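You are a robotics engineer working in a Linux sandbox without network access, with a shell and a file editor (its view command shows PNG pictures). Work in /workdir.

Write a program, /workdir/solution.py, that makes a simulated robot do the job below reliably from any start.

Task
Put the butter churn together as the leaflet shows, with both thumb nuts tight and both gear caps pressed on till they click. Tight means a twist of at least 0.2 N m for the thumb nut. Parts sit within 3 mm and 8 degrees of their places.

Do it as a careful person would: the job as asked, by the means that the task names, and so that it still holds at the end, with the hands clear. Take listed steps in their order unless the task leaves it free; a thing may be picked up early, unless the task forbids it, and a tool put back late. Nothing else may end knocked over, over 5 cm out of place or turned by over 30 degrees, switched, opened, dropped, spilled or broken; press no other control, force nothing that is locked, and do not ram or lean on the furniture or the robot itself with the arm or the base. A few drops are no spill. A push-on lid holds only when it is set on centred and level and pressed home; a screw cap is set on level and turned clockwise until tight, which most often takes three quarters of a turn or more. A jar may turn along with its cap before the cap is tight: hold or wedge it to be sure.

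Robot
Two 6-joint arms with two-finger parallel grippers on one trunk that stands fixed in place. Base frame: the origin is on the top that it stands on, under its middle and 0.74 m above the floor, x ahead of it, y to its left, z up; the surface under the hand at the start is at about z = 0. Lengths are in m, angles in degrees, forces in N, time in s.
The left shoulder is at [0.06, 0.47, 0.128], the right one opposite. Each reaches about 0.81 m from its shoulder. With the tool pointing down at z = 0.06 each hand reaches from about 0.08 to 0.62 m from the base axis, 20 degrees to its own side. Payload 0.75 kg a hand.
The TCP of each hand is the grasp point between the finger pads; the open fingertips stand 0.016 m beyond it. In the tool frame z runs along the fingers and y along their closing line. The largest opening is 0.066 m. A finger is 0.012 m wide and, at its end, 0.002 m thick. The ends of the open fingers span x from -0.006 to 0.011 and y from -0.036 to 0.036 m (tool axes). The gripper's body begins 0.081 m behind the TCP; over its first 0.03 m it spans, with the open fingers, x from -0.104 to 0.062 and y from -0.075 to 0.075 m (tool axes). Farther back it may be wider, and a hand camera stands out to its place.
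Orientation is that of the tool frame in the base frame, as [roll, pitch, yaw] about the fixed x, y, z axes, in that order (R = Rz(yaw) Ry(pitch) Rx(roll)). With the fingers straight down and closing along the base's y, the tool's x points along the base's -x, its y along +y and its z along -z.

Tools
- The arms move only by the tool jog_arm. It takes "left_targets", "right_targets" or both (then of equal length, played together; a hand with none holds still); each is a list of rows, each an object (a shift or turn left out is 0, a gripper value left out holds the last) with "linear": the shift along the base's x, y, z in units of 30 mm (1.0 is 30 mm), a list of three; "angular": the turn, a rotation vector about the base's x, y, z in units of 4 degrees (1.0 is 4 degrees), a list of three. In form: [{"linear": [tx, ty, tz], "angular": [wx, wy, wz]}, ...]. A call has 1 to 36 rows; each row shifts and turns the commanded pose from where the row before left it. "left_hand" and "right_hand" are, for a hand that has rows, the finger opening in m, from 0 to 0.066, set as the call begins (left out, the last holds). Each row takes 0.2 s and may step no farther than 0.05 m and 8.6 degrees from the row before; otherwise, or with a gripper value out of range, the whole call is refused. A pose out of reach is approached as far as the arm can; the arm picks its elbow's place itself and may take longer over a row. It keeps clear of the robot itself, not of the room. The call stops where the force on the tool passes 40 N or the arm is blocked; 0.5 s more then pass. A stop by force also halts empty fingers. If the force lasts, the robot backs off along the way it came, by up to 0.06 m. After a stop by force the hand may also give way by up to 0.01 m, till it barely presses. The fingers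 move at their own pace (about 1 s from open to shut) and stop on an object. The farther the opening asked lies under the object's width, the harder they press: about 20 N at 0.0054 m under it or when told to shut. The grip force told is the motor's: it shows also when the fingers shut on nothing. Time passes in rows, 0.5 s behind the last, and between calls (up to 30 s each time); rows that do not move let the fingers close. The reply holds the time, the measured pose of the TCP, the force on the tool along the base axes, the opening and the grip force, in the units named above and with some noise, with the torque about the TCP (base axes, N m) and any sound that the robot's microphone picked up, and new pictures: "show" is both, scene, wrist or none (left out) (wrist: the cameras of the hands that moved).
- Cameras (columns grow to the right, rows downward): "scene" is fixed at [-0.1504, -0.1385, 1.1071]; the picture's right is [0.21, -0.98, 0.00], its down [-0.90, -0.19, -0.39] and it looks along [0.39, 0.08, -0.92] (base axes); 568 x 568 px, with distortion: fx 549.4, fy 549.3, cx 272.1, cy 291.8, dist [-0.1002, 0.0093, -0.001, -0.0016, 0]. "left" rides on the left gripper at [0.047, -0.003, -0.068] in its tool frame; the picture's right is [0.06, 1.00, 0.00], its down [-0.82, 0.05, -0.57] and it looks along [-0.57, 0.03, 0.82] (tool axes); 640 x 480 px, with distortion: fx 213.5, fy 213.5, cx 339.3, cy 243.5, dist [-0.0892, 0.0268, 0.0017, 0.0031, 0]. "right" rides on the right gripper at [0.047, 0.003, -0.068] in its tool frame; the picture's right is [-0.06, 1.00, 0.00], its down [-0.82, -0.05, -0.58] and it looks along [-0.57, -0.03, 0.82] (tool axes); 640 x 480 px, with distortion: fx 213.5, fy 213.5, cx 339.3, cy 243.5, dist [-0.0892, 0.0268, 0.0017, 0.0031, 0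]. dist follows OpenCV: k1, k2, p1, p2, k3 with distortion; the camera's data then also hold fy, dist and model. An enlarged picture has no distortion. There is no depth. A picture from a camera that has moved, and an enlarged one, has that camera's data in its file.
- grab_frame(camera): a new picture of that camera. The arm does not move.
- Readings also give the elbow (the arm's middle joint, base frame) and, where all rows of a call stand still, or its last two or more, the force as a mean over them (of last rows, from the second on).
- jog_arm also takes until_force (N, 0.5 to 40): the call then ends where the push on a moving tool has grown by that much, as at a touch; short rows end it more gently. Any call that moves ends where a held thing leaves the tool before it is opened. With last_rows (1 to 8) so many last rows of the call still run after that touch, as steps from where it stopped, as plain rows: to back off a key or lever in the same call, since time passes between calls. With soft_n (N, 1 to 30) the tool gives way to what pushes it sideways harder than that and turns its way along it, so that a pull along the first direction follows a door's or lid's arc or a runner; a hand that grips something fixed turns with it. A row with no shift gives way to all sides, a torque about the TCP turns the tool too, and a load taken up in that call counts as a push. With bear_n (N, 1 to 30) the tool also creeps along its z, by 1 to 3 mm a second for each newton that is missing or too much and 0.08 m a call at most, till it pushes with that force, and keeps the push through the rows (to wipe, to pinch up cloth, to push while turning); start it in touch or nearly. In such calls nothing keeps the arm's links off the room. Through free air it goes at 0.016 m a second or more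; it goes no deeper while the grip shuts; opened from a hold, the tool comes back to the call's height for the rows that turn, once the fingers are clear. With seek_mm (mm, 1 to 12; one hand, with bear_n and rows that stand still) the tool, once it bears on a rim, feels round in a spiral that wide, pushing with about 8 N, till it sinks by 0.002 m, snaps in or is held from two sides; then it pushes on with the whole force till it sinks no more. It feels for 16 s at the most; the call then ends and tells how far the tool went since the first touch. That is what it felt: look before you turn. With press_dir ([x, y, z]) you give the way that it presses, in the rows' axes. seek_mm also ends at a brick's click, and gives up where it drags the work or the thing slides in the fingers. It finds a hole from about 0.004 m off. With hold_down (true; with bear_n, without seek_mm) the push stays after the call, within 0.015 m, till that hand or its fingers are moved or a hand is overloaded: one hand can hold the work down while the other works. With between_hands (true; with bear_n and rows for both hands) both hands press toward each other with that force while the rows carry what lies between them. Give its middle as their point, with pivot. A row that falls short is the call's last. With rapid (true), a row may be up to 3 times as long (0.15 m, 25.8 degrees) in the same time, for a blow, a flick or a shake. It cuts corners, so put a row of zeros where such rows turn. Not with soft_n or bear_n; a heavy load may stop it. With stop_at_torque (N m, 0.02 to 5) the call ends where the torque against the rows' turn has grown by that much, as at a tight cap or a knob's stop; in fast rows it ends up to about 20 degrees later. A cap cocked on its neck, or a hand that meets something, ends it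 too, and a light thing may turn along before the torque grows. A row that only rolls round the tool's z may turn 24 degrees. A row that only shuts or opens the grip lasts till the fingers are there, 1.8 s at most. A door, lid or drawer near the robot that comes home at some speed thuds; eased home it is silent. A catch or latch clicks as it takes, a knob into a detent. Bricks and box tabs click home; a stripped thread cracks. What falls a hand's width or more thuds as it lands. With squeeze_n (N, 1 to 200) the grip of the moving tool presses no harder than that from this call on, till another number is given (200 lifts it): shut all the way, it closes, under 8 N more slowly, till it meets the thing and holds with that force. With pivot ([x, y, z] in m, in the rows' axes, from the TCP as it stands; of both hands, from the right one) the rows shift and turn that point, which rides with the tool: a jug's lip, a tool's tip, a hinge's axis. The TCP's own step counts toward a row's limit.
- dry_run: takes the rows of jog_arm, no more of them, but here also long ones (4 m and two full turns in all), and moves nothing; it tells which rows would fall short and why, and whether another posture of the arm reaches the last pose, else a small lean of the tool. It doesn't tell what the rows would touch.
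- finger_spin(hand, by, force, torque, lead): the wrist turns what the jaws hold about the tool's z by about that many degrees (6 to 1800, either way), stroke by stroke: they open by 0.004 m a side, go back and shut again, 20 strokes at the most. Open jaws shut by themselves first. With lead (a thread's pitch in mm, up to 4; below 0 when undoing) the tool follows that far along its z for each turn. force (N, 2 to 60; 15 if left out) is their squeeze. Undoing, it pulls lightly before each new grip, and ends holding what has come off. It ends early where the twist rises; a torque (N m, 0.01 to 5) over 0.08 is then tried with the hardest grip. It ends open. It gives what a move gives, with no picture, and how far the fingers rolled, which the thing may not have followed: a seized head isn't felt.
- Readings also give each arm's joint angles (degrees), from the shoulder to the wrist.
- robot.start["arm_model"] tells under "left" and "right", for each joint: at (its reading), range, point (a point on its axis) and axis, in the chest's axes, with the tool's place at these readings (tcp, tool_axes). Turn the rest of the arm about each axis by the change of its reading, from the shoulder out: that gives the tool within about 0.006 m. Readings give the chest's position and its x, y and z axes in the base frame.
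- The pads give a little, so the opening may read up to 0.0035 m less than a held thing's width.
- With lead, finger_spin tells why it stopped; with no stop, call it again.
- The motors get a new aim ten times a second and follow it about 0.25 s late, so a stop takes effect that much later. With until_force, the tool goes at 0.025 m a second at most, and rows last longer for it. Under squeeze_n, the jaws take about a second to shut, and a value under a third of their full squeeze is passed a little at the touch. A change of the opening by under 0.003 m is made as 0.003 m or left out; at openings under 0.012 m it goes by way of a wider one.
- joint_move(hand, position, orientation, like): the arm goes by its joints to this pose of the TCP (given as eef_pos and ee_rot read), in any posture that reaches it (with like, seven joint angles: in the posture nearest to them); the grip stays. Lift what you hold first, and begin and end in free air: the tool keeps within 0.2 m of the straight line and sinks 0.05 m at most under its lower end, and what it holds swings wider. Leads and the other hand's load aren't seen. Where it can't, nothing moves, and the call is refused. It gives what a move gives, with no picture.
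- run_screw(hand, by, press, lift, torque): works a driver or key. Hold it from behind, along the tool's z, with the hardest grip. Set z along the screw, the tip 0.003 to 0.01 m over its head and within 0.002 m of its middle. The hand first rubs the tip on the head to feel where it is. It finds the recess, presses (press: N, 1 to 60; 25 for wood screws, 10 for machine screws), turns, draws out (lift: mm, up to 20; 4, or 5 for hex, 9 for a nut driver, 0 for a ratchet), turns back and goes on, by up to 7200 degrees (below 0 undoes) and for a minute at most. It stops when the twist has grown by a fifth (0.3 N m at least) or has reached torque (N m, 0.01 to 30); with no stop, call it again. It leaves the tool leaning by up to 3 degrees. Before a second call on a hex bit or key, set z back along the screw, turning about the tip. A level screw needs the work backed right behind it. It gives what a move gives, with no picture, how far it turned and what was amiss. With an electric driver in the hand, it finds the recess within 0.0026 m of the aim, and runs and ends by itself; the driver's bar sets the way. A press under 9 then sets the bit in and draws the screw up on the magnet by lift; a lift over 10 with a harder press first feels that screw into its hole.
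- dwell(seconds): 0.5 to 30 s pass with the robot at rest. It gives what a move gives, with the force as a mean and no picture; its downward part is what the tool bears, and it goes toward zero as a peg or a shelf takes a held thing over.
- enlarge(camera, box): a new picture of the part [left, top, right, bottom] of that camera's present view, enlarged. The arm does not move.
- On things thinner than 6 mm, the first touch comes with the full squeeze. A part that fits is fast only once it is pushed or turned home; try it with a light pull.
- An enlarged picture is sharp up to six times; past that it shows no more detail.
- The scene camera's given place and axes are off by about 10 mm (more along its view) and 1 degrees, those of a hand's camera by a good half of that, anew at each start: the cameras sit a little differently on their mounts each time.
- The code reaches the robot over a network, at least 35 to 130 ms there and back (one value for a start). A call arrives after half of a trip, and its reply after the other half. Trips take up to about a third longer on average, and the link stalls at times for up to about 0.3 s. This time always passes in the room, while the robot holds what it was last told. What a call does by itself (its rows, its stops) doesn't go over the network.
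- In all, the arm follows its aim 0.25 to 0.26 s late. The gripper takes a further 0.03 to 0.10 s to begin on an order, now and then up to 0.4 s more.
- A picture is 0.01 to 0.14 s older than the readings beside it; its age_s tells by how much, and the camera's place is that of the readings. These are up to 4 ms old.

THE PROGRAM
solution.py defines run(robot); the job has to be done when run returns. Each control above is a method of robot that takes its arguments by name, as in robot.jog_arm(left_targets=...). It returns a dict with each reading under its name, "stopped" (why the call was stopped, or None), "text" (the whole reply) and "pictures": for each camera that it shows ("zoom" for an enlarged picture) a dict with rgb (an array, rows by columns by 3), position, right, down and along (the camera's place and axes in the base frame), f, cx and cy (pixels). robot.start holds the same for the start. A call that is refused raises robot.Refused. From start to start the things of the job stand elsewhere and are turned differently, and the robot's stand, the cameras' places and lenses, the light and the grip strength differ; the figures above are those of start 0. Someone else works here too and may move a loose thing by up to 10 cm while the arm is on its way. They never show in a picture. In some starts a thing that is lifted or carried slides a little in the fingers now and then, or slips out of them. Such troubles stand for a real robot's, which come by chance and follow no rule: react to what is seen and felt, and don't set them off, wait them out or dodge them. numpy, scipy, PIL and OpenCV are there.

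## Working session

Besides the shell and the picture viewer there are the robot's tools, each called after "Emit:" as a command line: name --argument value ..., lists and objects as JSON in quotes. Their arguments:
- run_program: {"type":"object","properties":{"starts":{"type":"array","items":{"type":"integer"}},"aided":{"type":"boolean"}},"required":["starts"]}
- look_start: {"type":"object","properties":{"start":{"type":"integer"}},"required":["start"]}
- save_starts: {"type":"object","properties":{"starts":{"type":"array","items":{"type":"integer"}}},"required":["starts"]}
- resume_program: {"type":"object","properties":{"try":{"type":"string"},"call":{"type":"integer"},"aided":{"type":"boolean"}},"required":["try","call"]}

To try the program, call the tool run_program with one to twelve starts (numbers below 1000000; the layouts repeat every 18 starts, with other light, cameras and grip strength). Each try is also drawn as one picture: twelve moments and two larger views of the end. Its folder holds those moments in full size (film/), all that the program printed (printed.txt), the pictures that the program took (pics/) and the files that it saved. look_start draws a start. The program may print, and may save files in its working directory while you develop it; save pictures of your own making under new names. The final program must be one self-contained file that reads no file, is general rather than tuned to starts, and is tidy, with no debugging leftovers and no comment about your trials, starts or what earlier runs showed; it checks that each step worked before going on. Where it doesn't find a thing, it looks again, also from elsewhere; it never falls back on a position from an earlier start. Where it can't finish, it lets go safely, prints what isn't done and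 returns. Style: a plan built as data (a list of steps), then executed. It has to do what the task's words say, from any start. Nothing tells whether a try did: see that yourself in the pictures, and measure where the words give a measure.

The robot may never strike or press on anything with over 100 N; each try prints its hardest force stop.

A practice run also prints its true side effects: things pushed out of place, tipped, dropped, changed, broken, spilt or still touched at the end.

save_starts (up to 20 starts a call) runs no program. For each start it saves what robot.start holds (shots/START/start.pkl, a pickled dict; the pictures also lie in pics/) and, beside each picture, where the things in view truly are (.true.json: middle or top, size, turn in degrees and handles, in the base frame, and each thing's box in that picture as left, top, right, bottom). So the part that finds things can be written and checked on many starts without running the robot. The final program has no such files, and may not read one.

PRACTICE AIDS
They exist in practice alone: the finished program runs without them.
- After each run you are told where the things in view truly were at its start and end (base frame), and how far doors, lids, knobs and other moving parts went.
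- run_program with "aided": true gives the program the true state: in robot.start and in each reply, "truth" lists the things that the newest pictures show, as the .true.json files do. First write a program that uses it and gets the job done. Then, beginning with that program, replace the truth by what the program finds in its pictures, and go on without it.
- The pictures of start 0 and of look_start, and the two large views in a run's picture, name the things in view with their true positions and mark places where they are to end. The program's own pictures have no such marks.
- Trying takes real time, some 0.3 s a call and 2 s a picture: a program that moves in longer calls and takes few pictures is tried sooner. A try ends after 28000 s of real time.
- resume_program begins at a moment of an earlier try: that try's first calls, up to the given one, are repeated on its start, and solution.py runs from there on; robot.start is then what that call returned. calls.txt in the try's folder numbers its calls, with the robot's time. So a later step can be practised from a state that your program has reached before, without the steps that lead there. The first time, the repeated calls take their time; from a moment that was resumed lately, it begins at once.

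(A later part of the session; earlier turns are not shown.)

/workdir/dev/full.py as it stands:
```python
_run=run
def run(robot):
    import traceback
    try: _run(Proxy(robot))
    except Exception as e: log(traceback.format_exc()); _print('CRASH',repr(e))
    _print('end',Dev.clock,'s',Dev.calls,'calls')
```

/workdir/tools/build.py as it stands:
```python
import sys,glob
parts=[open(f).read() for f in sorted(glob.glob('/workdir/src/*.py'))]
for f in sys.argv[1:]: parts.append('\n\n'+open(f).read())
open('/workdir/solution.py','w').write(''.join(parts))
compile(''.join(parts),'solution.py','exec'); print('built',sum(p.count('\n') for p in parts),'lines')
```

View /tmp/a.png

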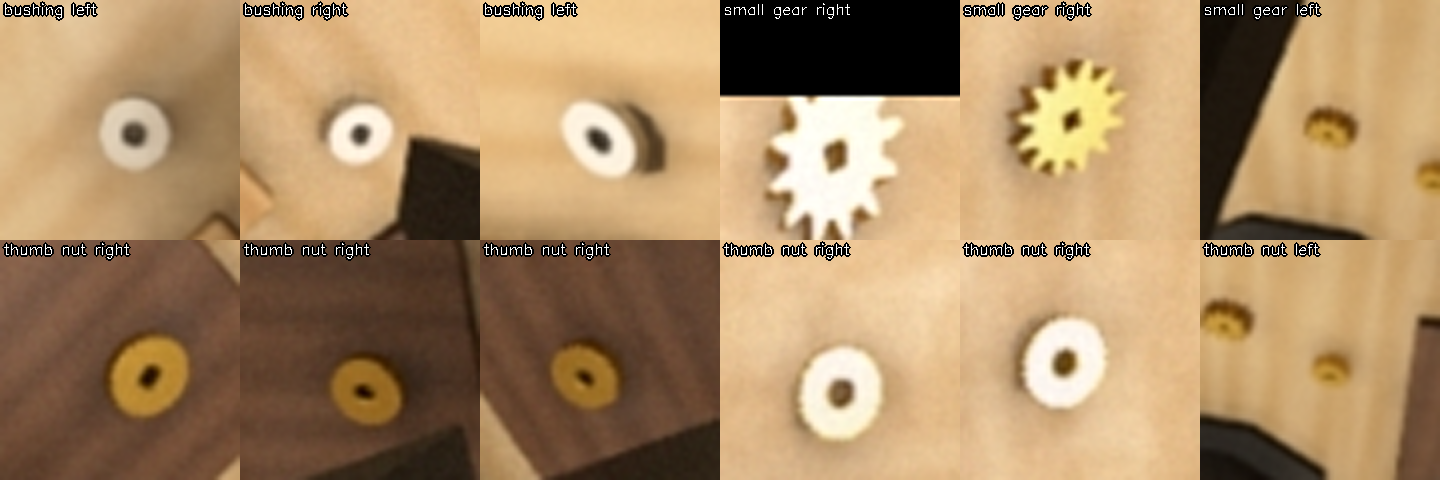

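```bash
cd /workdir && grep -n '.\{121,\}' src/*.py; python3 tools/build.py dev/harness.py dev/watch.py dev/full.py && time timeout 560 python3 tools/mock.py 3 2>&1 | tail -25 | cut -c1-200
```

```text
built 2579 lines
[933 1112s]   sink -5.0 True in 4: off [ 0.  -0.  -5.5] F [ 0.7 -0.5  1.2] rot [0. 0. 0.] open 26.0 behind 0.0
setback (press the shaft's cap home): the fingertips did not meet the gear cap
[935 1114s] STEP 13 press the shaft's cap home
[941 1120s]   INSPECT gear cap height 0.0 miss [0. 0. 0.]  
[946 1126s]   approach 4.0 in 4: off [ 0.4 -0.2  5.2] F [ 0.7 -0.5  1.2] rot [0. 0. 0.] open 26.0
[950 1129s]   sink -5.0 True in 4: off [ 0.  -0.  -5.5] F [ 0.7 -0.5  1.2] rot [0. 0. 0.] open 26.0 behind 0.0
setback (press the shaft's cap home): the fingertips did not meet the gear cap
[952 1132s] STEP 13 press the shaft's cap home
[958 1137s]   INSPECT gear cap height 0.0 miss [0. 0. 0.]  
[963 1144s]   approach 4.0 in 4: off [ 0.4 -0.2  5.2] F [ 0.7 -0.5  1.2] rot [0. 0. 0.] open 26.0
[967 1147s]   sink -5.0 True in 4: off [ 0.  -0.  -5.5] F [ 0.7 -0.5  1.2] rot [0. 0. 0.] open 26.0 behind 0.0
setback (press the shaft's cap home): the fingertips did not meet the gear cap
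[969 1149s] STEP 13 press the shaft's cap home
[975 1155s]   INSPECT gear cap height 0.0 miss [0. 0. 0.]  
[980 1161s]   approach 4.0 in 4: off [ 0.4 -0.2  5.2] F [ 0.7 -0.5  1.2] rot [0. 0. 0.] open 26.0
[984 1164s]   sink -5.0 True in 4: off [ 0.  -0.  -5.5] F [ 0.7 -0.5  1.2] rot [0. 0. 0.] open 26.0 behind 0.0
setback (press the shaft's cap home): the fingertips did not meet the gear cap
[986 1167s] STEP 13 press the shaft's cap home
[992 1173s]   INSPECT gear cap height 0.0 miss [0. 0. 0.]  
[997 1179s]   approach 4.0 in 4: off [ 0.4 -0.2  5.2] F [ 0.7 -0.5  1.2] rot [0. 0. 0.] open 26.0
[1001 1182s]   sink -5.0 True in 4: off [ 0.  -0.  -5.5] F [ 0.7 -0.5  1.2] rot [0. 0. 0.] open 26.0 behind 0.0
setback (press the shaft's cap home): the fingertips did not meet the gear cap
not done: press the shaft's cap home
not done: set the other gear cap onto the axle
not done: press the axle's cap home
real	0m35.814s
user	0m36.150s
sys	0m0.203s
```

Emit:
run_program --starts '[28,36,19,23,40,41,42,43,44,45]' --aided true

```text
start 28: the program ran to its end; ended at 1976 s after 1450 calls; force stops 0; side effects: none; picture: runs/032_start28/film.png
truly, at the start (base frame, m): churn stand middle [0.313, -0.045, 0.072], turned -92.0 degrees; dasher shaft middle [0.413, 0.319, 0.081], turned -91.0 degrees; churn paddle middle [0.278, 0.299, 0.023], turned -91.0 degrees; churn paddle middle [0.231, 0.168, 0.023], turned 49.0 degrees; paddle spacer middle [0.349, 0.164, 0.019], turned 140.0 degrees; churn lid middle [0.453, -0.377, 0.031], turned -169.0 degrees; shaft bushing middle [0.204, 0.057, 0.008], turned -7.0 degrees; small gear middle [0.092, -0.224, 0.006], turned -77.0 degrees; crank wheel middle [0.284, -0.423, 0.035], turned 172.0 degrees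; gear cap middle [0.473, -0.002, 0.007], turned -66.0 degrees; thumb nut middle [0.439, -0.226, 0.019], turned 158.0 degrees; gear cap middle [0.205, 0.365, 0.007], turned -159.0 degrees; thumb nut middle [0.164, -0.259, 0.007], turned -17.0 degrees; dasher board middle [0.337, 0.235, 0.018], turned -91.0 degrees; lid board middle [0.358, -0.315, 0.006], turned -90.0 degrees; churn leaflet middle [0.632, -0.035, 0.133], turned -89.0 degrees
truly, at the end (base frame, m): churn stand middle [0.313, -0.044, 0.072], turned -92.0 degrees; dasher shaft middle [0.314, -0.044, 0.091], turned 179.0 degrees; churn paddle middle [0.314, -0.044, 0.061], turned -90.0 degrees; churn paddle middle [0.314, -0.044, 0.097], turned 89.0 degrees; paddle spacer middle [0.314, -0.043, 0.079], turned 123.0 degrees; churn lid middle [0.314, -0.045, 0.137], turned -92.0 degrees; shaft bushing middle [0.313, -0.044, 0.126], turned -93.0 degrees; small gear middle [0.314, -0.044, 0.14], turned 179.0 degrees; crank wheel middle [0.369, -0.048, 0.158], turned -94.0 degrees; gear cap middle [0.314, -0.044, 0.155], turned -52.0 degrees; thumb nut middle [0.316, 0.034, 0.133], turned -164.0 degrees; gear cap middle [0.369, -0.048, 0.155], turned -31.0 degrees; thumb nut middle [0.31, -0.122, 0.133], turned -22.0 degrees; blue t-shirt middle [0.338, -0.666, 0.028], its own corners (two of the hem, then the upper outer ends) [[0.275, -0.648, 0.002], [0.304, -0.735, 0.002], [0.334, -0.762, 0.001], [0.294, -0.584, 0.001]], the middle of its top edge [0.438, -0.687, 0.002], 20% lying open; napkin middle [0.383, 0.61, 0.022], its own corners [[0.382, 0.504, 0.001], [0.323, 0.572, 0.001], [0.45, 0.689, 0.001], [0.407, 0.615, 0.043]], 23% lying open; sachet middle [0.138, -0.67, 0.011], turned -90.0 degrees
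189s setback (slide a paddle onto the shaft): a part slipped out of the left hand
286s setback (slide a paddle onto the shaft): a part slipped out of the left hand
401s setback (slide a paddle onto the shaft): the paddle has tipped in the fingers
1504s setback (set the small gear onto the shaft): a part slipped out of the right hand
end 1976.3 s 1450 calls

start 36: the program ran to its end; ended at 1738 s after 1412 calls; force stops 0; side effects: none; picture: runs/032_start36/film.png
truly, at the start (base frame, m): churn stand middle [0.27, 0.002, 0.072], turned -81.0 degrees; dasher shaft middle [0.363, 0.37, 0.081], turned -90.0 degrees; churn paddle middle [0.228, 0.348, 0.023], turned -90.0 degrees; churn paddle middle [0.243, 0.194, 0.023], turned -140.0 degrees; paddle spacer middle [0.148, 0.175, 0.007], turned 23.0 degrees; churn lid middle [0.373, -0.265, 0.031], turned -90.0 degrees; shaft bushing middle [0.149, 0.253, 0.008], turned -172.0 degrees; small gear middle [0.287, -0.478, 0.006], turned -157.0 degrees; crank wheel middle [0.126, -0.208, 0.029], turned 130.0 degrees; gear cap middle [0.405, 0.142, 0.007], turned -63.0 degrees; thumb nut middle [0.107, -0.344, 0.007], turned 23.0 degrees; gear cap middle [0.395, 0.432, 0.007], turned 152.0 degrees; thumb nut middle [0.232, -0.181, 0.019], turned -153.0 degrees; churn leaflet middle [0.558, 0.012, 0.133], turned -90.0 degrees; dasher board middle [0.288, 0.285, 0.018], turned -90.0 degrees; lid board middle [0.308, -0.265, 0.006], turned -90.0 degrees
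truly, at the end (base frame, m): churn stand middle [0.271, 0.007, 0.072], turned -82.0 degrees; churn paddle middle [0.27, 0.006, 0.061], turned -173.0 degrees; churn lid middle [0.271, 0.006, 0.137], turned -82.0 degrees; shaft bushing middle [0.27, 0.006, 0.126], turned -22.0 degrees; small gear middle [0.271, 0.007, 0.14], turned 7.0 degrees; crank wheel middle [0.325, 0.014, 0.158], turned -82.0 degrees; gear cap middle [0.27, 0.006, 0.155], turned -71.0 degrees; thumb nut middle [0.282, -0.071, 0.133], turned -153.0 degrees; gear cap middle [0.325, 0.014, 0.155], turned 7.0 degrees; thumb nut middle [0.259, 0.084, 0.133], turned -125.0 degrees; blue t-shirt middle [0.288, -0.616, 0.028], its own corners (two of the hem, then the upper outer ends) [[0.225, -0.598, 0.002], [0.254, -0.685, 0.002], [0.284, -0.712, 0.001], [0.244, -0.534, 0.001]], the middle of its top edge [0.388, -0.637, 0.002], 20% lying open; napkin middle [0.333, 0.66, 0.022], its own corners [[0.332, 0.554, 0.001], [0.273, 0.622, 0.001], [0.4, 0.739, 0.001], [0.357, 0.665, 0.043]], 23% lying open; sachet middle [0.088, -0.62, 0.011], turned -90.0 degrees; dasher board middle [0.284, 0.285, 0.018], turned -91.0 degrees; lid board middle [0.308, -0.265, 0.006], turned -90.0 degrees
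1314s setback (set the crank wheel onto the lid's axle): the crank wheel is not where it was seen
end 1737.5 s 1412 calls

start 19: the program ran to its end; ended at 1929 s after 1604 calls; force stops 0; side effects: none; picture: runs/032_start19/film.png
truly, at the start (base frame, m): churn stand middle [0.325, -0.051, 0.072], turned -86.0 degrees; dasher shaft middle [0.413, 0.32, 0.081], turned -90.0 degrees; churn paddle middle [0.278, 0.298, 0.023], turned -90.0 degrees; churn paddle middle [0.205, 0.177, 0.02], turned 67.0 degrees; paddle spacer middle [0.328, 0.094, 0.012], turned 2.0 degrees; churn lid middle [0.419, -0.336, 0.031], turned -89.0 degrees; shaft bushing middle [0.387, 0.246, 0.02], turned 159.0 degrees; small gear middle [0.451, -0.054, 0.006], turned 40.0 degrees; crank wheel middle [0.219, -0.491, 0.031], turned -148.0 degrees; gear cap middle [0.477, 0.396, 0.007], turned 162.0 degrees; thumb nut middle [0.34, -0.215, 0.019], turned 81.0 degrees; gear cap middle [0.452, 0.269, 0.019], turned 93.0 degrees; thumb nut middle [0.36, -0.484, 0.007], turned 39.0 degrees; dasher board middle [0.338, 0.235, 0.018], turned -90.0 degrees; lid board middle [0.355, -0.338, 0.006], turned -89.0 degrees; churn leaflet middle [0.621, -0.059, 0.133], turned -92.0 degrees
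truly, at the end (base frame, m): churn stand middle [0.325, -0.049, 0.072], turned -87.0 degrees; churn paddle middle [0.325, -0.049, 0.097], turned -179.0 degrees; churn paddle middle [0.325, -0.048, 0.061], turned -179.0 degrees; paddle spacer middle [0.325, -0.048, 0.079], turned 89.0 degrees; churn lid middle [0.326, -0.049, 0.137], turned -87.0 degrees; shaft bushing middle [0.325, -0.049, 0.126], turned 123.0 degrees; small gear middle [0.325, -0.049, 0.14], turned -89.0 degrees; crank wheel middle [0.381, -0.046, 0.158], turned -88.0 degrees; gear cap middle [0.381, -0.046, 0.155], turned -20.0 degrees; thumb nut middle [0.321, 0.029, 0.133], turned 60.0 degrees; gear cap middle [0.325, -0.049, 0.155], turned 49.0 degrees; thumb nut middle [0.329, -0.127, 0.133], turned 166.0 degrees; blue t-shirt middle [0.338, -0.666, 0.028], its own corners (two of the hem, then the upper outer ends) [[0.275, -0.648, 0.002], [0.304, -0.735, 0.002], [0.334, -0.762, 0.001], [0.294, -0.584, 0.001]], the middle of its top edge [0.438, -0.687, 0.002], 20% lying open; napkin middle [0.383, 0.61, 0.022], its own corners [[0.381, 0.504, 0.001], [0.323, 0.572, 0.001], [0.449, 0.689, 0.001], [0.407, 0.615, 0.043]], 23% lying open; sachet middle [0.138, -0.67, 0.011], turned -90.0 degrees; lid board middle [0.355, -0.338, 0.006], turned -89.0 degrees
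342s setback (slide the other paddle onto the shaft): a part slipped out of the left hand
448s setback (slide the other paddle onto the shaft): the paddle has tipped in the fingers
1533s setback (set the crank wheel onto the lid's axle): a part slipped out of the right hand
end 1929.0 s 1604 calls

start 23: the program ran to its end; ended at 1522 s after 1302 calls; force stops 0; side effects: none; picture: runs/032_start23/film.png
truly, at the start (base frame, m): churn stand middle [0.295, 0.0, 0.072], turned -90.0 degrees; dasher shaft middle [0.354, 0.361, 0.081], turned -84.0 degrees; churn paddle middle [0.222, 0.325, 0.023], turned -84.0 degrees; churn paddle middle [0.212, 0.165, 0.023], turned 0.0 degrees; paddle spacer middle [0.117, 0.277, 0.007], turned 102.0 degrees; churn lid middle [0.355, -0.331, 0.031], turned -88.0 degrees; shaft bushing middle [0.309, 0.224, 0.02], turned -160.0 degrees; small gear middle [0.25, -0.439, 0.006], turned -168.0 degrees; crank wheel middle [0.198, -0.168, 0.035], turned -15.0 degrees; gear cap middle [0.368, 0.28, 0.019], turned 20.0 degrees; thumb nut middle [0.127, -0.348, 0.007], turned 164.0 degrees; gear cap middle [0.399, 0.057, 0.007], turned -44.0 degrees; thumb nut middle [0.21, -0.273, 0.019], turned -103.0 degrees; dasher board middle [0.288, 0.269, 0.018], turned -84.0 degrees; churn leaflet middle [0.572, 0.016, 0.133], turned -88.0 degrees; lid board middle [0.308, -0.265, 0.006], turned -90.0 degrees
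truly, at the end (base frame, m): churn stand middle [0.293, 0.001, 0.072], turned -93.0 degrees; dasher shaft middle [0.293, 0.0, 0.091], turned -91.0 degrees; churn paddle middle [0.293, 0.0, 0.097], turned -1.0 degrees; churn paddle middle [0.293, 0.0, 0.061], turned 89.0 degrees; paddle spacer middle [0.293, 0.001, 0.079], turned -106.0 degrees; churn lid middle [0.293, 0.0, 0.137], turned -93.0 degrees; shaft bushing middle [0.293, 0.0, 0.126], turned -156.0 degrees; small gear middle [0.293, 0.0, 0.14], turned -92.0 degrees; crank wheel middle [0.349, -0.003, 0.158], turned -93.0 degrees; gear cap middle [0.348, -0.003, 0.155], turned -16.0 degrees; thumb nut middle [0.289, -0.077, 0.133], turned -34.0 degrees; gear cap middle [0.293, 0.0, 0.155], turned 1.0 degrees; thumb nut middle [0.297, 0.079, 0.133], turned 129.0 degrees; blue t-shirt middle [0.288, -0.616, 0.028], its own corners (two of the hem, then the upper outer ends) [[0.225, -0.598, 0.002], [0.254, -0.685, 0.002], [0.284, -0.712, 0.001], [0.244, -0.534, 0.001]], the middle of its top edge [0.388, -0.637, 0.002], 20% lying open; napkin middle [0.333, 0.66, 0.022], its own corners [[0.331, 0.554, 0.001], [0.273, 0.622, 0.001], [0.399, 0.739, 0.001], [0.357, 0.665, 0.043]], 23% lying open; sachet middle [0.088, -0.62, 0.011], turned -90.0 degrees
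end 1522.2 s 1302 calls

start 40: the program ran to its end; ended at 1887 s after 1448 calls; force stops 0; side effects: none; picture: runs/032_start40/film.png
truly, at the start (base frame, m): churn stand middle [0.318, -0.14, 0.072], turned -90.0 degrees; dasher shaft middle [0.401, 0.234, 0.081], turned -85.0 degrees; churn paddle middle [0.269, 0.199, 0.023], turned -85.0 degrees; churn paddle middle [0.17, 0.056, 0.011], turned 62.0 degrees; paddle spacer middle [0.2, -0.037, 0.007], turned 8.0 degrees; churn lid middle [0.423, -0.415, 0.031], turned -90.0 degrees; shaft bushing middle [0.348, 0.245, 0.02], turned 37.0 degrees; small gear middle [0.385, -0.574, 0.006], turned 126.0 degrees; crank wheel middle [0.275, -0.306, 0.035], turned -96.0 degrees; gear cap middle [0.403, 0.187, 0.019], turned -126.0 degrees; thumb nut middle [0.209, -0.487, 0.012], turned 111.0 degrees; gear cap middle [0.448, -0.059, 0.007], turned -178.0 degrees; thumb nut middle [0.318, -0.407, 0.019], turned -49.0 degrees; dasher board middle [0.335, 0.142, 0.018], turned -85.0 degrees; lid board middle [0.358, -0.415, 0.006], turned -90.0 degrees; churn leaflet middle [0.626, -0.165, 0.133], turned -90.0 degrees
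truly, at the end (base frame, m): churn stand middle [0.311, -0.14, 0.072], turned -91.0 degrees; dasher shaft middle [0.311, -0.141, 0.091], turned 177.0 degrees; churn paddle middle [0.311, -0.141, 0.097], turned 179.0 degrees; churn paddle middle [0.312, -0.141, 0.061], turned -3.0 degrees; paddle spacer middle [0.312, -0.141, 0.079], turned 61.0 degrees; churn lid middle [0.311, -0.141, 0.137], turned -91.0 degrees; shaft bushing middle [0.311, -0.141, 0.126], turned -50.0 degrees; small gear middle [0.311, -0.141, 0.14], turned -91.0 degrees; crank wheel middle [0.366, -0.141, 0.158], turned -90.0 degrees; gear cap middle [0.366, -0.142, 0.156], turned -171.0 degrees; thumb nut middle [0.311, -0.218, 0.133], turned 38.0 degrees; gear cap middle [0.311, -0.141, 0.155], turned 137.0 degrees; thumb nut middle [0.312, -0.062, 0.133], turned -13.0 degrees; napkin middle [0.383, 0.51, 0.022], its own corners [[0.382, 0.404, 0.001], [0.323, 0.472, 0.001], [0.449, 0.589, 0.001], [0.407, 0.515, 0.043]], 23% lying open; lid board middle [0.358, -0.415, 0.006], turned -90.0 degrees; blue t-shirt middle [0.338, -0.766, 0.028], its own corners (two of the hem, then the upper outer ends) [[0.275, -0.748, 0.002], [0.304, -0.835, 0.002], [0.334, -0.862, 0.001], [0.294, -0.684, 0.001]], the middle of its top edge [0.438, -0.787, 0.002], 20% lying open
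266s setback (slide the spacer onto the shaft): a part slipped out of the right hand
359s setback (slide the spacer onto the shaft): a part slipped out of the right hand
end 1886.6 s 1448 calls

start 41: the program ran to its end; ended at 1597 s after 1319 calls; force stops 0; side effects: none; picture: runs/032_start41/film.png
truly, at the start (base frame, m): churn stand middle [0.295, 0.0, 0.072], turned -90.0 degrees; dasher shaft middle [0.354, 0.361, 0.081], turned -84.0 degrees; churn paddle middle [0.222, 0.325, 0.023], turned -84.0 degrees; churn paddle middle [0.212, 0.164, 0.023], turned 0.0 degrees; paddle spacer middle [0.117, 0.277, 0.007], turned 102.0 degrees; churn lid middle [0.355, -0.331, 0.031], turned -88.0 degrees; shaft bushing middle [0.309, 0.224, 0.02], turned -160.0 degrees; small gear middle [0.25, -0.439, 0.006], turned -168.0 degrees; crank wheel middle [0.198, -0.168, 0.035], turned -15.0 degrees; gear cap middle [0.369, 0.28, 0.019], turned 20.0 degrees; thumb nut middle [0.127, -0.348, 0.007], turned 164.0 degrees; gear cap middle [0.399, 0.057, 0.007], turned -44.0 degrees; thumb nut middle [0.21, -0.273, 0.019], turned -103.0 degrees; churn leaflet middle [0.572, 0.016, 0.133], turned -88.0 degrees; dasher board middle [0.288, 0.269, 0.018], turned -84.0 degrees; lid board middle [0.308, -0.265, 0.006], turned -90.0 degrees
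truly, at the end (base frame, m): churn stand middle [0.293, -0.002, 0.072], turned -90.0 degrees; dasher shaft middle [0.293, -0.002, 0.091], turned -91.0 degrees; churn paddle middle [0.293, -0.002, 0.097], turned -92.0 degrees; churn paddle middle [0.293, -0.002, 0.061], turned 89.0 degrees; paddle spacer middle [0.293, -0.001, 0.079], turned -106.0 degrees; churn lid middle [0.294, -0.003, 0.137], turned -90.0 degrees; shaft bushing middle [0.293, -0.002, 0.126], turned -151.0 degrees; small gear middle [0.293, -0.002, 0.14], turned -91.0 degrees; crank wheel middle [0.349, -0.003, 0.158], turned -91.0 degrees; gear cap middle [0.349, -0.003, 0.155], turned -8.0 degrees; thumb nut middle [0.293, -0.08, 0.133], turned -157.0 degrees; gear cap middle [0.293, -0.002, 0.155], turned -8.0 degrees; thumb nut middle [0.293, 0.076, 0.133], turned 87.0 degrees; blue t-shirt middle [0.288, -0.616, 0.028], its own corners (two of the hem, then the upper outer ends) [[0.225, -0.598, 0.002], [0.254, -0.685, 0.002], [0.284, -0.712, 0.001], [0.244, -0.534, 0.001]], the middle of its top edge [0.388, -0.637, 0.002], 20% lying open; napkin middle [0.333, 0.66, 0.022], its own corners [[0.332, 0.554, 0.001], [0.273, 0.622, 0.001], [0.4, 0.739, 0.001], [0.357, 0.665, 0.043]], 23% lying open; sachet middle [0.088, -0.62, 0.011], turned -90.0 degrees
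320s setback (slide the other paddle onto the shaft): the paddle is not where it was seen
end 1596.8 s 1319 calls

start 42: the program ran to its end; ended at 1799 s after 1432 calls; force stops 0; side effects: none; picture: runs/032_start42/film.png
truly, at the start (base frame, m): churn stand middle [0.324, -0.006, 0.072], turned -94.0 degrees; dasher shaft middle [0.413, 0.37, 0.081], turned -90.0 degrees; churn paddle middle [0.278, 0.348, 0.023], turned -90.0 degrees; churn paddle middle [0.301, 0.188, 0.023], turned -140.0 degrees; paddle spacer middle [0.212, 0.076, 0.007], turned 109.0 degrees; churn lid middle [0.398, -0.27, 0.031], turned -92.0 degrees; shaft bushing middle [0.181, 0.255, 0.008], turned -138.0 degrees; small gear middle [0.298, -0.322, 0.018], turned -97.0 degrees; crank wheel middle [0.218, -0.203, 0.035], turned 121.0 degrees; gear cap middle [0.353, 0.437, 0.007], turned 58.0 degrees; thumb nut middle [0.195, -0.296, 0.019], turned -3.0 degrees; gear cap middle [0.484, 0.331, 0.007], turned -81.0 degrees; thumb nut middle [0.345, -0.443, 0.007], turned -79.0 degrees; dasher board middle [0.338, 0.285, 0.018], turned -90.0 degrees; lid board middle [0.333, -0.267, 0.006], turned -92.0 degrees; churn leaflet middle [0.597, 0.002, 0.133], turned -90.0 degrees
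truly, at the end (base frame, m): churn stand middle [0.318, -0.005, 0.072], turned -94.0 degrees; dasher shaft middle [0.318, -0.006, 0.091], turned 176.0 degrees; churn paddle middle [0.318, -0.006, 0.097], turned -94.0 degrees; churn paddle middle [0.319, -0.006, 0.061], turned 176.0 degrees; paddle spacer middle [0.318, -0.007, 0.079], turned 116.0 degrees; churn lid middle [0.319, -0.007, 0.137], turned -93.0 degrees; shaft bushing middle [0.318, -0.006, 0.126], turned -123.0 degrees; small gear middle [0.318, -0.006, 0.14], turned -94.0 degrees; crank wheel middle [0.374, -0.01, 0.158], turned -93.0 degrees; gear cap middle [0.374, -0.01, 0.155], turned 39.0 degrees; thumb nut middle [0.323, 0.072, 0.133], turned 84.0 degrees; gear cap middle [0.318, -0.006, 0.155], turned -137.0 degrees; thumb nut middle [0.313, -0.083, 0.133], turned -40.0 degrees; blue t-shirt middle [0.338, -0.616, 0.028], its own corners (two of the hem, then the upper outer ends) [[0.275, -0.598, 0.002], [0.304, -0.685, 0.002], [0.334, -0.712, 0.001], [0.294, -0.534, 0.001]], the middle of its top edge [0.438, -0.637, 0.002], 20% lying open; sachet middle [0.138, -0.62, 0.011], turned -90.0 degrees; napkin middle [0.383, 0.66, 0.022], its own corners [[0.381, 0.554, 0.001], [0.323, 0.622, 0.001], [0.449, 0.739, 0.001], [0.407, 0.665, 0.043]], 23% lying open
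477s setback (set the lid onto the posts): the lid is not on its seat
609s setback (set the lid onto the posts): the lid has tipped in the fingers
end 1798.5 s 1432 calls

start 43: the program ran to its end; ended at 1845 s after 1386 calls; force stops 0; side effects: none; picture: runs/032_start43/film.png
truly, at the start (base frame, m): churn stand middle [0.313, -0.148, 0.072], turned -91.0 degrees; dasher shaft middle [0.413, 0.22, 0.081], turned -90.0 degrees; churn paddle middle [0.278, 0.198, 0.023], turned -90.0 degrees; churn paddle middle [0.338, 0.041, 0.023], turned 177.0 degrees; paddle spacer middle [0.187, 0.193, 0.007], turned 43.0 degrees; churn lid middle [0.457, -0.492, 0.031], turned -115.0 degrees; shaft bushing middle [0.372, 0.179, 0.02], turned -21.0 degrees; small gear middle [0.195, -0.597, 0.006], turned -81.0 degrees; crank wheel middle [0.281, -0.429, 0.035], turned -17.0 degrees; gear cap middle [0.483, -0.071, 0.007], turned 122.0 degrees; thumb nut middle [0.315, -0.277, 0.013], turned -127.0 degrees; gear cap middle [0.482, -0.035, 0.007], turned 163.0 degrees; thumb nut middle [0.186, -0.318, 0.007], turned 76.0 degrees; dasher board middle [0.338, 0.135, 0.018], turned -90.0 degrees; lid board middle [0.358, -0.415, 0.006], turned -90.0 degrees; churn leaflet middle [0.618, -0.135, 0.133], turned -90.0 degrees
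truly, at the end (base frame, m): churn stand middle [0.312, -0.151, 0.072], turned -89.0 degrees; dasher shaft middle [0.312, -0.15, 0.091], turned -179.0 degrees; churn paddle middle [0.312, -0.15, 0.097], turned -87.0 degrees; churn paddle middle [0.313, -0.15, 0.061], turned -179.0 degrees; paddle spacer middle [0.312, -0.15, 0.079], turned -21.0 degrees; churn lid middle [0.314, -0.151, 0.137], turned -89.0 degrees; shaft bushing middle [0.313, -0.15, 0.126], turned -90.0 degrees; small gear middle [0.313, -0.15, 0.14], turned 0.0 degrees; crank wheel middle [0.369, -0.15, 0.158], turned -89.0 degrees; gear cap middle [0.312, -0.15, 0.155], turned 122.0 degrees; thumb nut middle [0.312, -0.073, 0.133], turned -11.0 degrees; gear cap middle [0.369, -0.15, 0.155], turned -151.0 degrees; thumb nut middle [0.313, -0.229, 0.133], turned 43.0 degrees; napkin middle [0.383, 0.51, 0.022], its own corners [[0.382, 0.404, 0.001], [0.323, 0.472, 0.001], [0.449, 0.589, 0.001], [0.407, 0.515, 0.043]], 23% lying open; lid board middle [0.358, -0.415, 0.006], turned -90.0 degrees; blue t-shirt middle [0.338, -0.766, 0.028], its own corners (two of the hem, then the upper outer ends) [[0.275, -0.748, 0.002], [0.304, -0.835, 0.002], [0.334, -0.862, 0.001], [0.294, -0.684, 0.001]], the middle of its top edge [0.438, -0.787, 0.002], 20% lying open
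928s setback (set the other thumb nut onto the right post): the thumb nut is not where it was seen
end 1845.0 s 1386 calls

start 44: the program ran to its end; ended at 1586 s after 1262 calls; force stops 0; side effects: none; picture: runs/032_start44/film.png
truly, at the start (base frame, m): churn stand middle [0.318, -0.04, 0.072], turned -90.0 degrees; dasher shaft middle [0.399, 0.33, 0.081], turned -92.0 degrees; churn paddle middle [0.263, 0.314, 0.023], turned -92.0 degrees; churn paddle middle [0.258, 0.188, 0.023], turned -92.0 degrees; paddle spacer middle [0.205, 0.07, 0.007], turned 173.0 degrees; churn lid middle [0.445, -0.346, 0.031], turned 178.0 degrees; shaft bushing middle [0.185, 0.18, 0.008], turned 7.0 degrees; small gear middle [0.085, -0.289, 0.006], turned -67.0 degrees; crank wheel middle [0.193, -0.22, 0.031], turned 154.0 degrees; gear cap middle [0.451, 0.192, 0.007], turned 149.0 degrees; thumb nut middle [0.363, -0.167, 0.007], turned 97.0 degrees; gear cap middle [0.419, 0.04, 0.007], turned 156.0 degrees; thumb nut middle [0.18, -0.118, 0.007], turned -13.0 degrees; dasher board middle [0.32, 0.248, 0.018], turned -92.0 degrees; churn leaflet middle [0.608, -0.011, 0.133], turned -91.0 degrees; lid board middle [0.358, -0.315, 0.006], turned -90.0 degrees
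truly, at the end (base frame, m): churn stand middle [0.319, -0.042, 0.072], turned -89.0 degrees; dasher shaft middle [0.319, -0.042, 0.091], turned -179.0 degrees; churn paddle middle [0.319, -0.042, 0.097], turned 176.0 degrees; churn paddle middle [0.319, -0.042, 0.061], turned -88.0 degrees; paddle spacer middle [0.319, -0.041, 0.079], turned 127.0 degrees; churn lid middle [0.321, -0.042, 0.137], turned -89.0 degrees; shaft bushing middle [0.319, -0.042, 0.126], turned -75.0 degrees; small gear middle [0.319, -0.042, 0.14], turned -89.0 degrees; crank wheel middle [0.375, -0.04, 0.158], turned -86.0 degrees; gear cap middle [0.376, -0.04, 0.155], turned 90.0 degrees; thumb nut middle [0.317, 0.036, 0.133], turned 61.0 degrees; gear cap middle [0.319, -0.042, 0.155], turned -167.0 degrees; thumb nut middle [0.321, -0.12, 0.133], turned -157.0 degrees; blue t-shirt middle [0.338, -0.666, 0.028], its own corners (two of the hem, then the upper outer ends) [[0.275, -0.648, 0.002], [0.304, -0.735, 0.002], [0.334, -0.762, 0.001], [0.294, -0.584, 0.001]], the middle of its top edge [0.438, -0.687, 0.002], 20% lying open; napkin middle [0.383, 0.61, 0.022], its own corners [[0.381, 0.504, 0.001], [0.323, 0.572, 0.001], [0.449, 0.689, 0.001], [0.407, 0.615, 0.043]], 23% lying open; sachet middle [0.138, -0.67, 0.011], turned -90.0 degrees
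end 1585.9 s 1262 calls

start 45: the program ran to its end; ended at 1658 s after 1359 calls; force stops 0; side effects: none; picture: runs/032_start45/film.png
truly, at the start (base frame, m): churn stand middle [0.318, -0.04, 0.072], turned -90.0 degrees; dasher shaft middle [0.413, 0.32, 0.081], turned -90.0 degrees; churn paddle middle [0.278, 0.298, 0.023], turned -90.0 degrees; churn paddle middle [0.291, 0.147, 0.023], turned -95.0 degrees; paddle spacer middle [0.203, 0.1, 0.007], turned 159.0 degrees; churn lid middle [0.424, -0.293, 0.031], turned -86.0 degrees; shaft bushing middle [0.37, 0.274, 0.02], turned -142.0 degrees; small gear middle [0.297, -0.192, 0.018], turned -108.0 degrees; crank wheel middle [0.153, -0.307, 0.023], turned 50.0 degrees; gear cap middle [0.474, 0.252, 0.007], turned -101.0 degrees; gear cap middle [0.471, 0.311, 0.007], turned -147.0 degrees; thumb nut middle [0.309, -0.29, 0.019], turned 95.0 degrees; dasher board middle [0.338, 0.235, 0.018], turned -90.0 degrees; churn leaflet middle [0.621, -0.022, 0.133], turned -87.0 degrees; lid board middle [0.358, -0.315, 0.006], turned -90.0 degrees
truly, at the end (base frame, m): churn stand middle [0.32, -0.037, 0.072], turned -92.0 degrees; dasher shaft middle [0.321, -0.037, 0.091], turned -93.0 degrees; churn paddle middle [0.321, -0.037, 0.097], turned -92.0 degrees; churn paddle middle [0.321, -0.037, 0.061], turned -92.0 degrees; paddle spacer middle [0.321, -0.037, 0.079], turned 147.0 degrees; churn lid middle [0.321, -0.037, 0.137], turned -92.0 degrees; shaft bushing middle [0.321, -0.037, 0.126], turned 147.0 degrees; small gear middle [0.32, -0.037, 0.14], turned -93.0 degrees; crank wheel middle [0.376, -0.039, 0.158], turned -93.0 degrees; gear cap middle [0.321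, -0.037, 0.155], turned -171.0 degrees; thumb nut middle [0.318, -0.115, 0.133], turned -125.0 degrees; gear cap middle [0.376, -0.039, 0.155], turned -43.0 degrees; thumb nut middle [0.322, 0.041, 0.133], turned 162.0 degrees; blue t-shirt middle [0.338, -0.666, 0.028], its own corners (two of the hem, then the upper outer ends) [[0.275, -0.648, 0.002], [0.304, -0.735, 0.002], [0.334, -0.762, 0.001], [0.294, -0.584, 0.001]], the middle of its top edge [0.438, -0.687, 0.002], 20% lying open; napkin middle [0.383, 0.61, 0.022], its own corners [[0.381, 0.504, 0.001], [0.323, 0.572, 0.001], [0.449, 0.689, 0.001], [0.407, 0.615, 0.043]], 23% lying open; sachet middle [0.138, -0.67, 0.011], turned -90.0 degrees
1053s setback (slide the bushing into the lid): the bushing is not where it was seen
end 1658.4 s 1359 calls
```

```bash
cd /workdir; ls runs/032_start40; for s in 28 36 19 23 40 41 42 43 44 45; do echo "== $s"; grep -E 'heard|INSPECT (gear cap|thumb nut)|not proven' runs/032_start$s/log.txt | grep -E 'click|snap|crack|INSPECT|proven' | sed -E 's/TRUE.*//; s/^\[([0-9]+) [0-9]+s\] +/\1 /; s/INSPECT //; s/miss.*//' | tr '\n' ';' | cut -c1-900; echo; done
```

```text
calls.txt
chart1.png
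chart2.png
chart3.png
dbg
film
film.png
log.txt
pics
printed.txt
solution.py
state_0.pkl
state_1.pkl
state_10.pkl
state_11.pkl
state_12.pkl
state_13.pkl
state_14.pkl
state_15.pkl
state_2.pkl
state_3.pkl
state_4.pkl
state_5.pkl
state_6.pkl
state_7.pkl
state_8.pkl
state_9.pkl
survey1.pkl
survey2.pkl
survey3.pkl
== 28
648 thumb nut height 6.6 ;655 thumb nut height 6.5 ;802 thumb nut height 0.4 ;870 thumb nut height 6.4 ;1022 thumb nut height 0.5 ;1323 gear cap height 1.7 ;1334 >> jog_arm None heard: snap;1345 gear cap height 0.6 ;1404 gear cap height 0.6 ;1411 gear cap height 1.3 ;1438 >> jog_arm None heard: snap;1449 gear cap height 0.3 ;

== 36
490 thumb nut height 6.9 ;497 thumb nut height 6.8 ;649 thumb nut height 1.0 ;744 thumb nut height 7.8 ;887 thumb nut height 1.4 ;1304 gear cap height 1.4 ;1317 >> jog_arm None heard: snap;1328 gear cap height 0.6 ;1382 gear cap height 1.9 ;1400 >> jog_arm None heard: snap;1411 gear cap height 1.0 ;

== 19
559 thumb nut height 5.6 ;566 thumb nut height 5.7 ;710 thumb nut height -0.0 ;769 thumb nut height 6.5 ;915 thumb nut height 0.3 ;1487 gear cap height 1.2 ;1494 gear cap height 1.3 ;1506 >> jog_arm None heard: snap;1516 gear cap height 0.5 ;1573 gear cap height 0.6 ;1580 gear cap height 0.6 ;1592 >> jog_arm None heard: snap;1603 gear cap height 0.5 ;

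== 23
490 thumb nut height 6.0 ;497 thumb nut height 6.0 ;680 thumb nut height -0.1 ;783 thumb nut height 8.1 ;936 thumb nut height 1.7 ;1185 >> jog_arm None heard: snap;1194 gear cap height 0.5 ;1227 gear cap height 0.5 ;1275 gear cap height 1.5 ;1290 >> jog_arm None heard: snap;1301 gear cap height 0.2 ;

== 40
624 thumb nut height 6.3 ;775 thumb nut height 0.3 ;859 thumb nut height 6.0 ;993 thumb nut height -0.1 ;1278 >> jog_arm None heard: snap;1286 gear cap height 0.2 ;1311 gear cap height 0.2 ;1404 >> jog_arm None heard: snap;1410 gear cap height 0.8 ;1447 gear cap height 0.8 ;

== 41
525 thumb nut height 7.3 ;532 thumb nut height 7.4 ;691 thumb nut height 1.4 ;807 thumb nut height 9.6 ;965 thumb nut height 3.6 ;1225 gear cap height 3.8 ;1236 >> jog_arm None heard: snap;1247 gear cap height 2.8 ;1294 gear cap height 1.5 ;1307 >> jog_arm None heard: snap;1318 gear cap height 0.3 ;

== 42
716 thumb nut height 9.1 ;723 thumb nut height 10.3 ;867 thumb nut height 2.5 ;919 thumb nut height 7.5 ;1087 thumb nut height 1.5 ;1319 gear cap height 3.1 ;1331 >> jog_arm None heard: snap;1342 gear cap height 2.5 ;1398 gear cap height 1.5 ;1420 >> jog_arm None heard: snap;1431 gear cap height 0.4 ;

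== 43
533 thumb nut height 7.1 ;684 thumb nut height 2.1 ;827 thumb nut height 8.2 ;966 thumb nut height 2.2 ;1277 >> jog_arm None heard: snap;1285 gear cap height 0.5 ;1310 gear cap height 0.6 ;1352 >> jog_arm None heard: snap;1360 gear cap height 0.0 ;1385 gear cap height 0.3 ;

== 44
492 thumb nut height 6.8 ;499 thumb nut height 6.7 ;657 thumb nut height 0.8 ;712 thumb nut height 6.7 ;861 thumb nut height 0.8 ;1145 gear cap height 2.6 ;1158 >> jog_arm None heard: snap;1169 gear cap height 1.5 ;1230 gear cap height 0.8 ;1237 gear cap height 1.1 ;1250 >> jog_arm None heard: snap;1261 gear cap height 0.6 ;

== 45
457 thumb nut height 6.7 ;464 thumb nut height 6.7 ;608 thumb nut height 0.7 ;714 thumb nut height 6.8 ;861 thumb nut height 1.3 ;1198 gear cap height 1.9 ;1232 >> jog_arm None heard: snap;1243 gear cap height 1.0 ;1293 >> jog_arm None heard: snap;1302 gear cap height 0.3 ;1309 gear cap height 0.0 ;1358 gear cap height 0.6 ;
```

```bash
cd /workdir && grep -n -E 'STEP|##' runs/032_start42/log.txt | sed -n 9,18p; grep -E '^\[(2[5-9]|3|4)[0-9]+ ' runs/032_start42/log.txt | awk -F'[][ ]' '$2>=300 && $2<=520' | cut -c1-230 | head -80
```

```text
87:[318 383s] STEP 4 set the lid onto the posts
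107:[394 477s] ## setback (set the lid onto the posts): the lid is not on its seat
108:[396 483s] STEP 4 set the lid onto the posts
135:[530 609s] ## setback (set the lid onto the posts): the lid has tipped in the fingers
140:[554 632s] STEP 4 set the lid onto the posts
158:[634 715s] ## done: set the lid onto the posts
159:[634 715s] STEP 5 set a thumb nut onto the left post
176:[716 810s] ## done: set a thumb nut onto the left post
177:[716 810s] STEP 6 tighten the left thumb nut
220:[867 1041s] ## done: tighten the left thumb nut
[310 375s]   sink 6.0 True in 21: off [0.8 0.3 6.1] F [ 1.  -0.2  1. ] rot [ 0.1 -0.1  0.1] open 23.1 behind 4.8
[311 376s]   square? shaft 1.4 load 1.5
[311 376s]   SQUARE load yaw 1.5 F [-2.6  2.7 -3.1]
[313 380s]   >> jog_arm None left hand out of reach, approached as far as the arm can: row 11 (row 11: the arm is stretched; short by 0.006 m and 0.0 degrees)
[318 383s]   fit churn churn s=0.45 n=1100 d= [ 0.4 -1.4 -0.5 -0.2 -0.   0.8] at [319.1  -3.1   1.8] yaw -94 tilt 0.2
[318 383s]   fit fitted paddle s=0.57 n=317 d= [ 0.7  0.1  0.  -0.2 -0.1 -2.3] at [319.4  -2.9  88.6] yaw -5 tilt 0.2
[318 383s]   INSPECT paddle height 0.0 miss [0.7 0.1 0. ] TRUE [324.  -5.  97.] foot 86 yaw -95 tilt 0 TRUE [324.  -5.  72.] foot 0 yaw -94 tilt 0
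[318 383s] CHECKPOINT 3 call 318
[318 383s] ## done: slide the other paddle onto the shaft
[318 383s] STEP 4 set the lid onto the posts
[318 383s]   WAY lid [ 392. -271.   33.] right cost 10.6 jaws 38 pick az 149 slant 1 slack 38 | end az 146 slant 0 slack 11 at [319.  -3. 123.] 0.2s
[324 399s]   loose lid s=0.65 n=752 d= [-1.1  1.5  0.6 -0.7 -1.  -0.5] mid [ 393.6 -269.2   32.3] yaw -92 tilt 1  TRUE [ 398. -270.   31.] foot 12 yaw -92 tilt 0 [lid:0.65] 3.9s
[324 399s]   WAY lid [ 394. -269.   32.] right cost 10.6 jaws 38 pick az 148 slant 1 slack 39 | end az 146 slant 0 slack 11 at [319.  -3. 123.] 0.2s
[331 410s]   approach 24.3 in 6: off [-0.9  0.5 23.5] F [ 0.2 -0.4  0.6] rot [-0.2  0.   0.1] open 38.1
[336 414s]   sink -0.2 True in 5: off [-0.6  1.6 -0.7] F [ 0.9 -0.2  0.9] rot [-0.1  0.2  0.2] open 38.1 behind 0.8
[339 417s]   load lid s=0.71 n=193 d= [-0.1  0.3  0.2  0.4 -0.1  0.1] mid [ 393.6 -268.8   32. ] yaw -92 tilt 1 open 21.1 grip 22.7 TRUE [ 398. -269.   31.] foot 12 yaw -92 tilt 0 [lid:0.71] 0.1s
[345 428s]   fit churn churn s=0.51 n=336 d= [ 3.   1.4 -2.3 -0.   0.   1.2] at [320.3  -6.2  -0.4] yaw -93 tilt 0.0
[347 431s]   load lid s=0.75 n=194 d= [ 0.  -0.1 -0.3 -0.4  0.7 -0.2] mid [321.5 -10.8 199.8] yaw -93 tilt 2 open 21.1 grip 21.7 TRUE [326. -10. 197.] foot 175 yaw -93 tilt 2 [lid:0.75] 0.1s
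[353 435s]   fit churn churn s=0.49 n=442 d= [-1.4  0.3 -0.7 -0.   0.   0.1] at [320.7  -4.8  -1.1] yaw -92 tilt 0.0
[355 438s]   load lid s=0.75 n=195 d= [-0.  -0.2 -0.4 -0.4  0.2 -0.1] mid [323.3  -2.8 178.1] yaw -92 tilt 1 open 21.1 grip 21.6 TRUE [328.  -2. 175.] foot 155 yaw -92 tilt 1 [lid:0.75] 0.1s
[360 443s]   approach 28.5 in 5: off [ 0.1 -0.2 35.1] F [-1.4 -3.6 -2.7] rot [ 0.4 -0.1 -0.3] open 21.1
[371 452s]   sink 20.5 True in 11: off [-2.4  0.7 20.3] F [-1.7  1.3  6.2] rot [0.2 0.2 0.2] open 21.3 behind 2.7
[380 459s]   sink -1.5 False in 9: off [-4.   1.1  1.1] F [ -8.9 -10.5   9.3] rot [ 0.5 -0.1  0.3] open 23.0 behind 9.7
[388 465s]   fit churn churn s=0.31 n=624 d= [-1.2 -6.9 -0.4 -0.   0.   1.4] at [313.8  -3.3  -1.5] yaw -91 tilt 0.0
[388 465s]   fit fitted lid s=0.16 n=781 d= [-0.2  1.9 26.8  2.6 -5.   0.2] at [315.7  -3.2 146.8] yaw -91 tilt 5.6
[388 465s]   INSPECT lid height inf miss [ 1.9  0.1 26.8] TRUE [314.  -4. 163.] foot 105 yaw -95 tilt 42 TRUE [323.  -5.  72.] foot 0 yaw -94 tilt 0
[394 477s]   fit churn churn s=0.35 n=731 d= [ 1.7  3.9  1.1 -0.   0.1 -3.1] at [317.7  -5.   -0.4] yaw -94 tilt 0.1
[394 477s]   fit fitted lid s=0.23 n=694 d= [ 1.   1.2 26.4  1.7  4.9 -2. ] at [318.9  -6.2 147.5] yaw -96 tilt 5.2
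[394 477s]   INSPECT lid height inf miss [ 1.1 -1.  26.4] TRUE [319.  -5. 160.] foot 107 yaw -96 tilt 29 TRUE [323.  -5.  72.] foot 0 yaw -94 tilt 0
[394 477s] ## setback (set the lid onto the posts): the lid is not on its seat
[396 483s] STEP 4 set the lid onto the posts
[396 483s]   WAY lid [318.  -8. 165.] right cost 12.3 jaws 38 pick az -171 slant 5 slack 15 | end az -169 slant 0 slack 13 at [318.  -5. 121.] 0.2s
[401 491s]   loose lid s=0.69 n=662 d= [-0.8  3.3 -0.6 26.2 -0.9 -0.2] mid [313.8  -6.  163. ] yaw -97 tilt 28  TRUE [319.  -5. 160.] foot 107 yaw -96 tilt 29 [lid:0.69] 5.1s
[401 491s]   WAY lid [314.  -6. 163.] right cost 12.8 jaws 38 pick az 143 slant 28 slack 21 | end az 146 slant 0 slack 12 at [318.  -5. 121.] 0.4s
[410 505s]   approach 70.1 in 8: off [-0.5 -0.4 71.6] F [-0.4 -0.6 -0.6] rot [0.2 0.2 0.1] open 38.1
[424 517s]   sink -0.2 True in 14: off [-0.2  0.5 -0.6] F [-0.6  0.   0.4] rot [ 0.1  0.1 -0. ] open 38.1 behind 7.2
[427 519s]   load lid s=0.77 n=198 d= [ 1.9 -1.1  0.6  0.9  0.3 -0.1] mid [312.3  -6.3 163.7] yaw -97 tilt 29 open 21.1 grip 22.6 TRUE [318.  -6. 161.] foot 107 yaw -96 tilt 30 [lid:0.77] 0.1s
[433 530s]   fit churn churn s=0.57 n=385 d= [ 0.2  2.4  0.  -0.1  0.   1.4] at [320.1  -5.4  -0.4] yaw -93 tilt 0.1
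[435 532s]   load lid s=0.72 n=204 d= [-0.3 -1.2 -2.7 -3.7  1.4 -0.2] mid [323.4 -10.9 197. ] yaw -94 tilt 4 open 21.1 grip 21.8 TRUE [328. -10. 194.] foot 169 yaw -94 tilt 3 [lid:0.72] 0.1s
[441 537s]   fit churn churn s=0.52 n=762 d= [ 0.5 -0.2  1.1 -0.1  0.   0. ] at [319.9  -5.9   0.7] yaw -93 tilt 0.1
[443 540s]   load lid s=0.73 n=203 d= [ 0.  -0.1 -0.3 -0.3  0.2 -0.1] mid [322.   -4.2 190.1] yaw -93 tilt 0 open 21.1 grip 22.6 TRUE [327.  -3. 187.] foot 168 yaw -93 tilt 0 [lid:0.73] 0.1s
[448 545s]   approach 28.5 in 5: off [ 0.1  0.2 36.5] F [-1.  -3.3 -2.7] rot [ 0.5 -0.4 -0.2] open 21.1
[456 551s]   sink 20.5 True in 8: off [-0.3  1.2 19.6] F [1.8 5.  1.9] rot [-0.4  0.2  0.3] open 21.1 behind 0.0
[462 556s]   sink -1.5 False in 6: off [-2.3  0.9  6.6] F [0.2 4.5 5.6] rot [ 0.8 -0.4  0.2] open 21.1 behind 8.1
[464 557s]   load lid s=0.73 n=195 d= [-0.3  0.9  2.2  3.2 -3.3  1.7] mid [320.4  -6.2 162.8] yaw -92 tilt 5 open 21.1 grip 21.9 TRUE [326.  -5. 160.] foot 132 yaw -92 tilt 5 [lid:0.73] 0.1s
[473 564s]   approach 9.6 in 9: off [-0.1  0.  13.1] F [-2.8 -3.  -2.8] rot [ 0.  -0.  -0.3] open 21.1
[481 571s]   sink 1.6 False in 8: off [0.4 0.6 6.8] F [-0.3  1.9  8.6] rot [ 0.5 -0.3  0.1] open 21.1 behind 6.6
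[481 571s]   sink -1.5 False in 0: off [0.4 0.6 6.8] F [-0.3  1.9  8.6] rot [ 0.5 -0.3  0.1] open 21.1 behind 6.6
[483 572s]   load lid s=0.74 n=179 d= [-0.9  1.9  7.1  9.2 -7.3  3.1] mid [320.3  -4.3 161.3] yaw -90 tilt 12 open 21.1 grip 21.8 TRUE [325.  -3. 159.] foot 117 yaw -90 tilt 12 [lid:0.47 lid:0.74] 0.4s
[492 580s]   approach 9.8 in 9: off [-0.7 -0.1 10.6] F [-1.7 -0.9 -3.4] rot [-0.1  0.2  0. ] open 21.1
```

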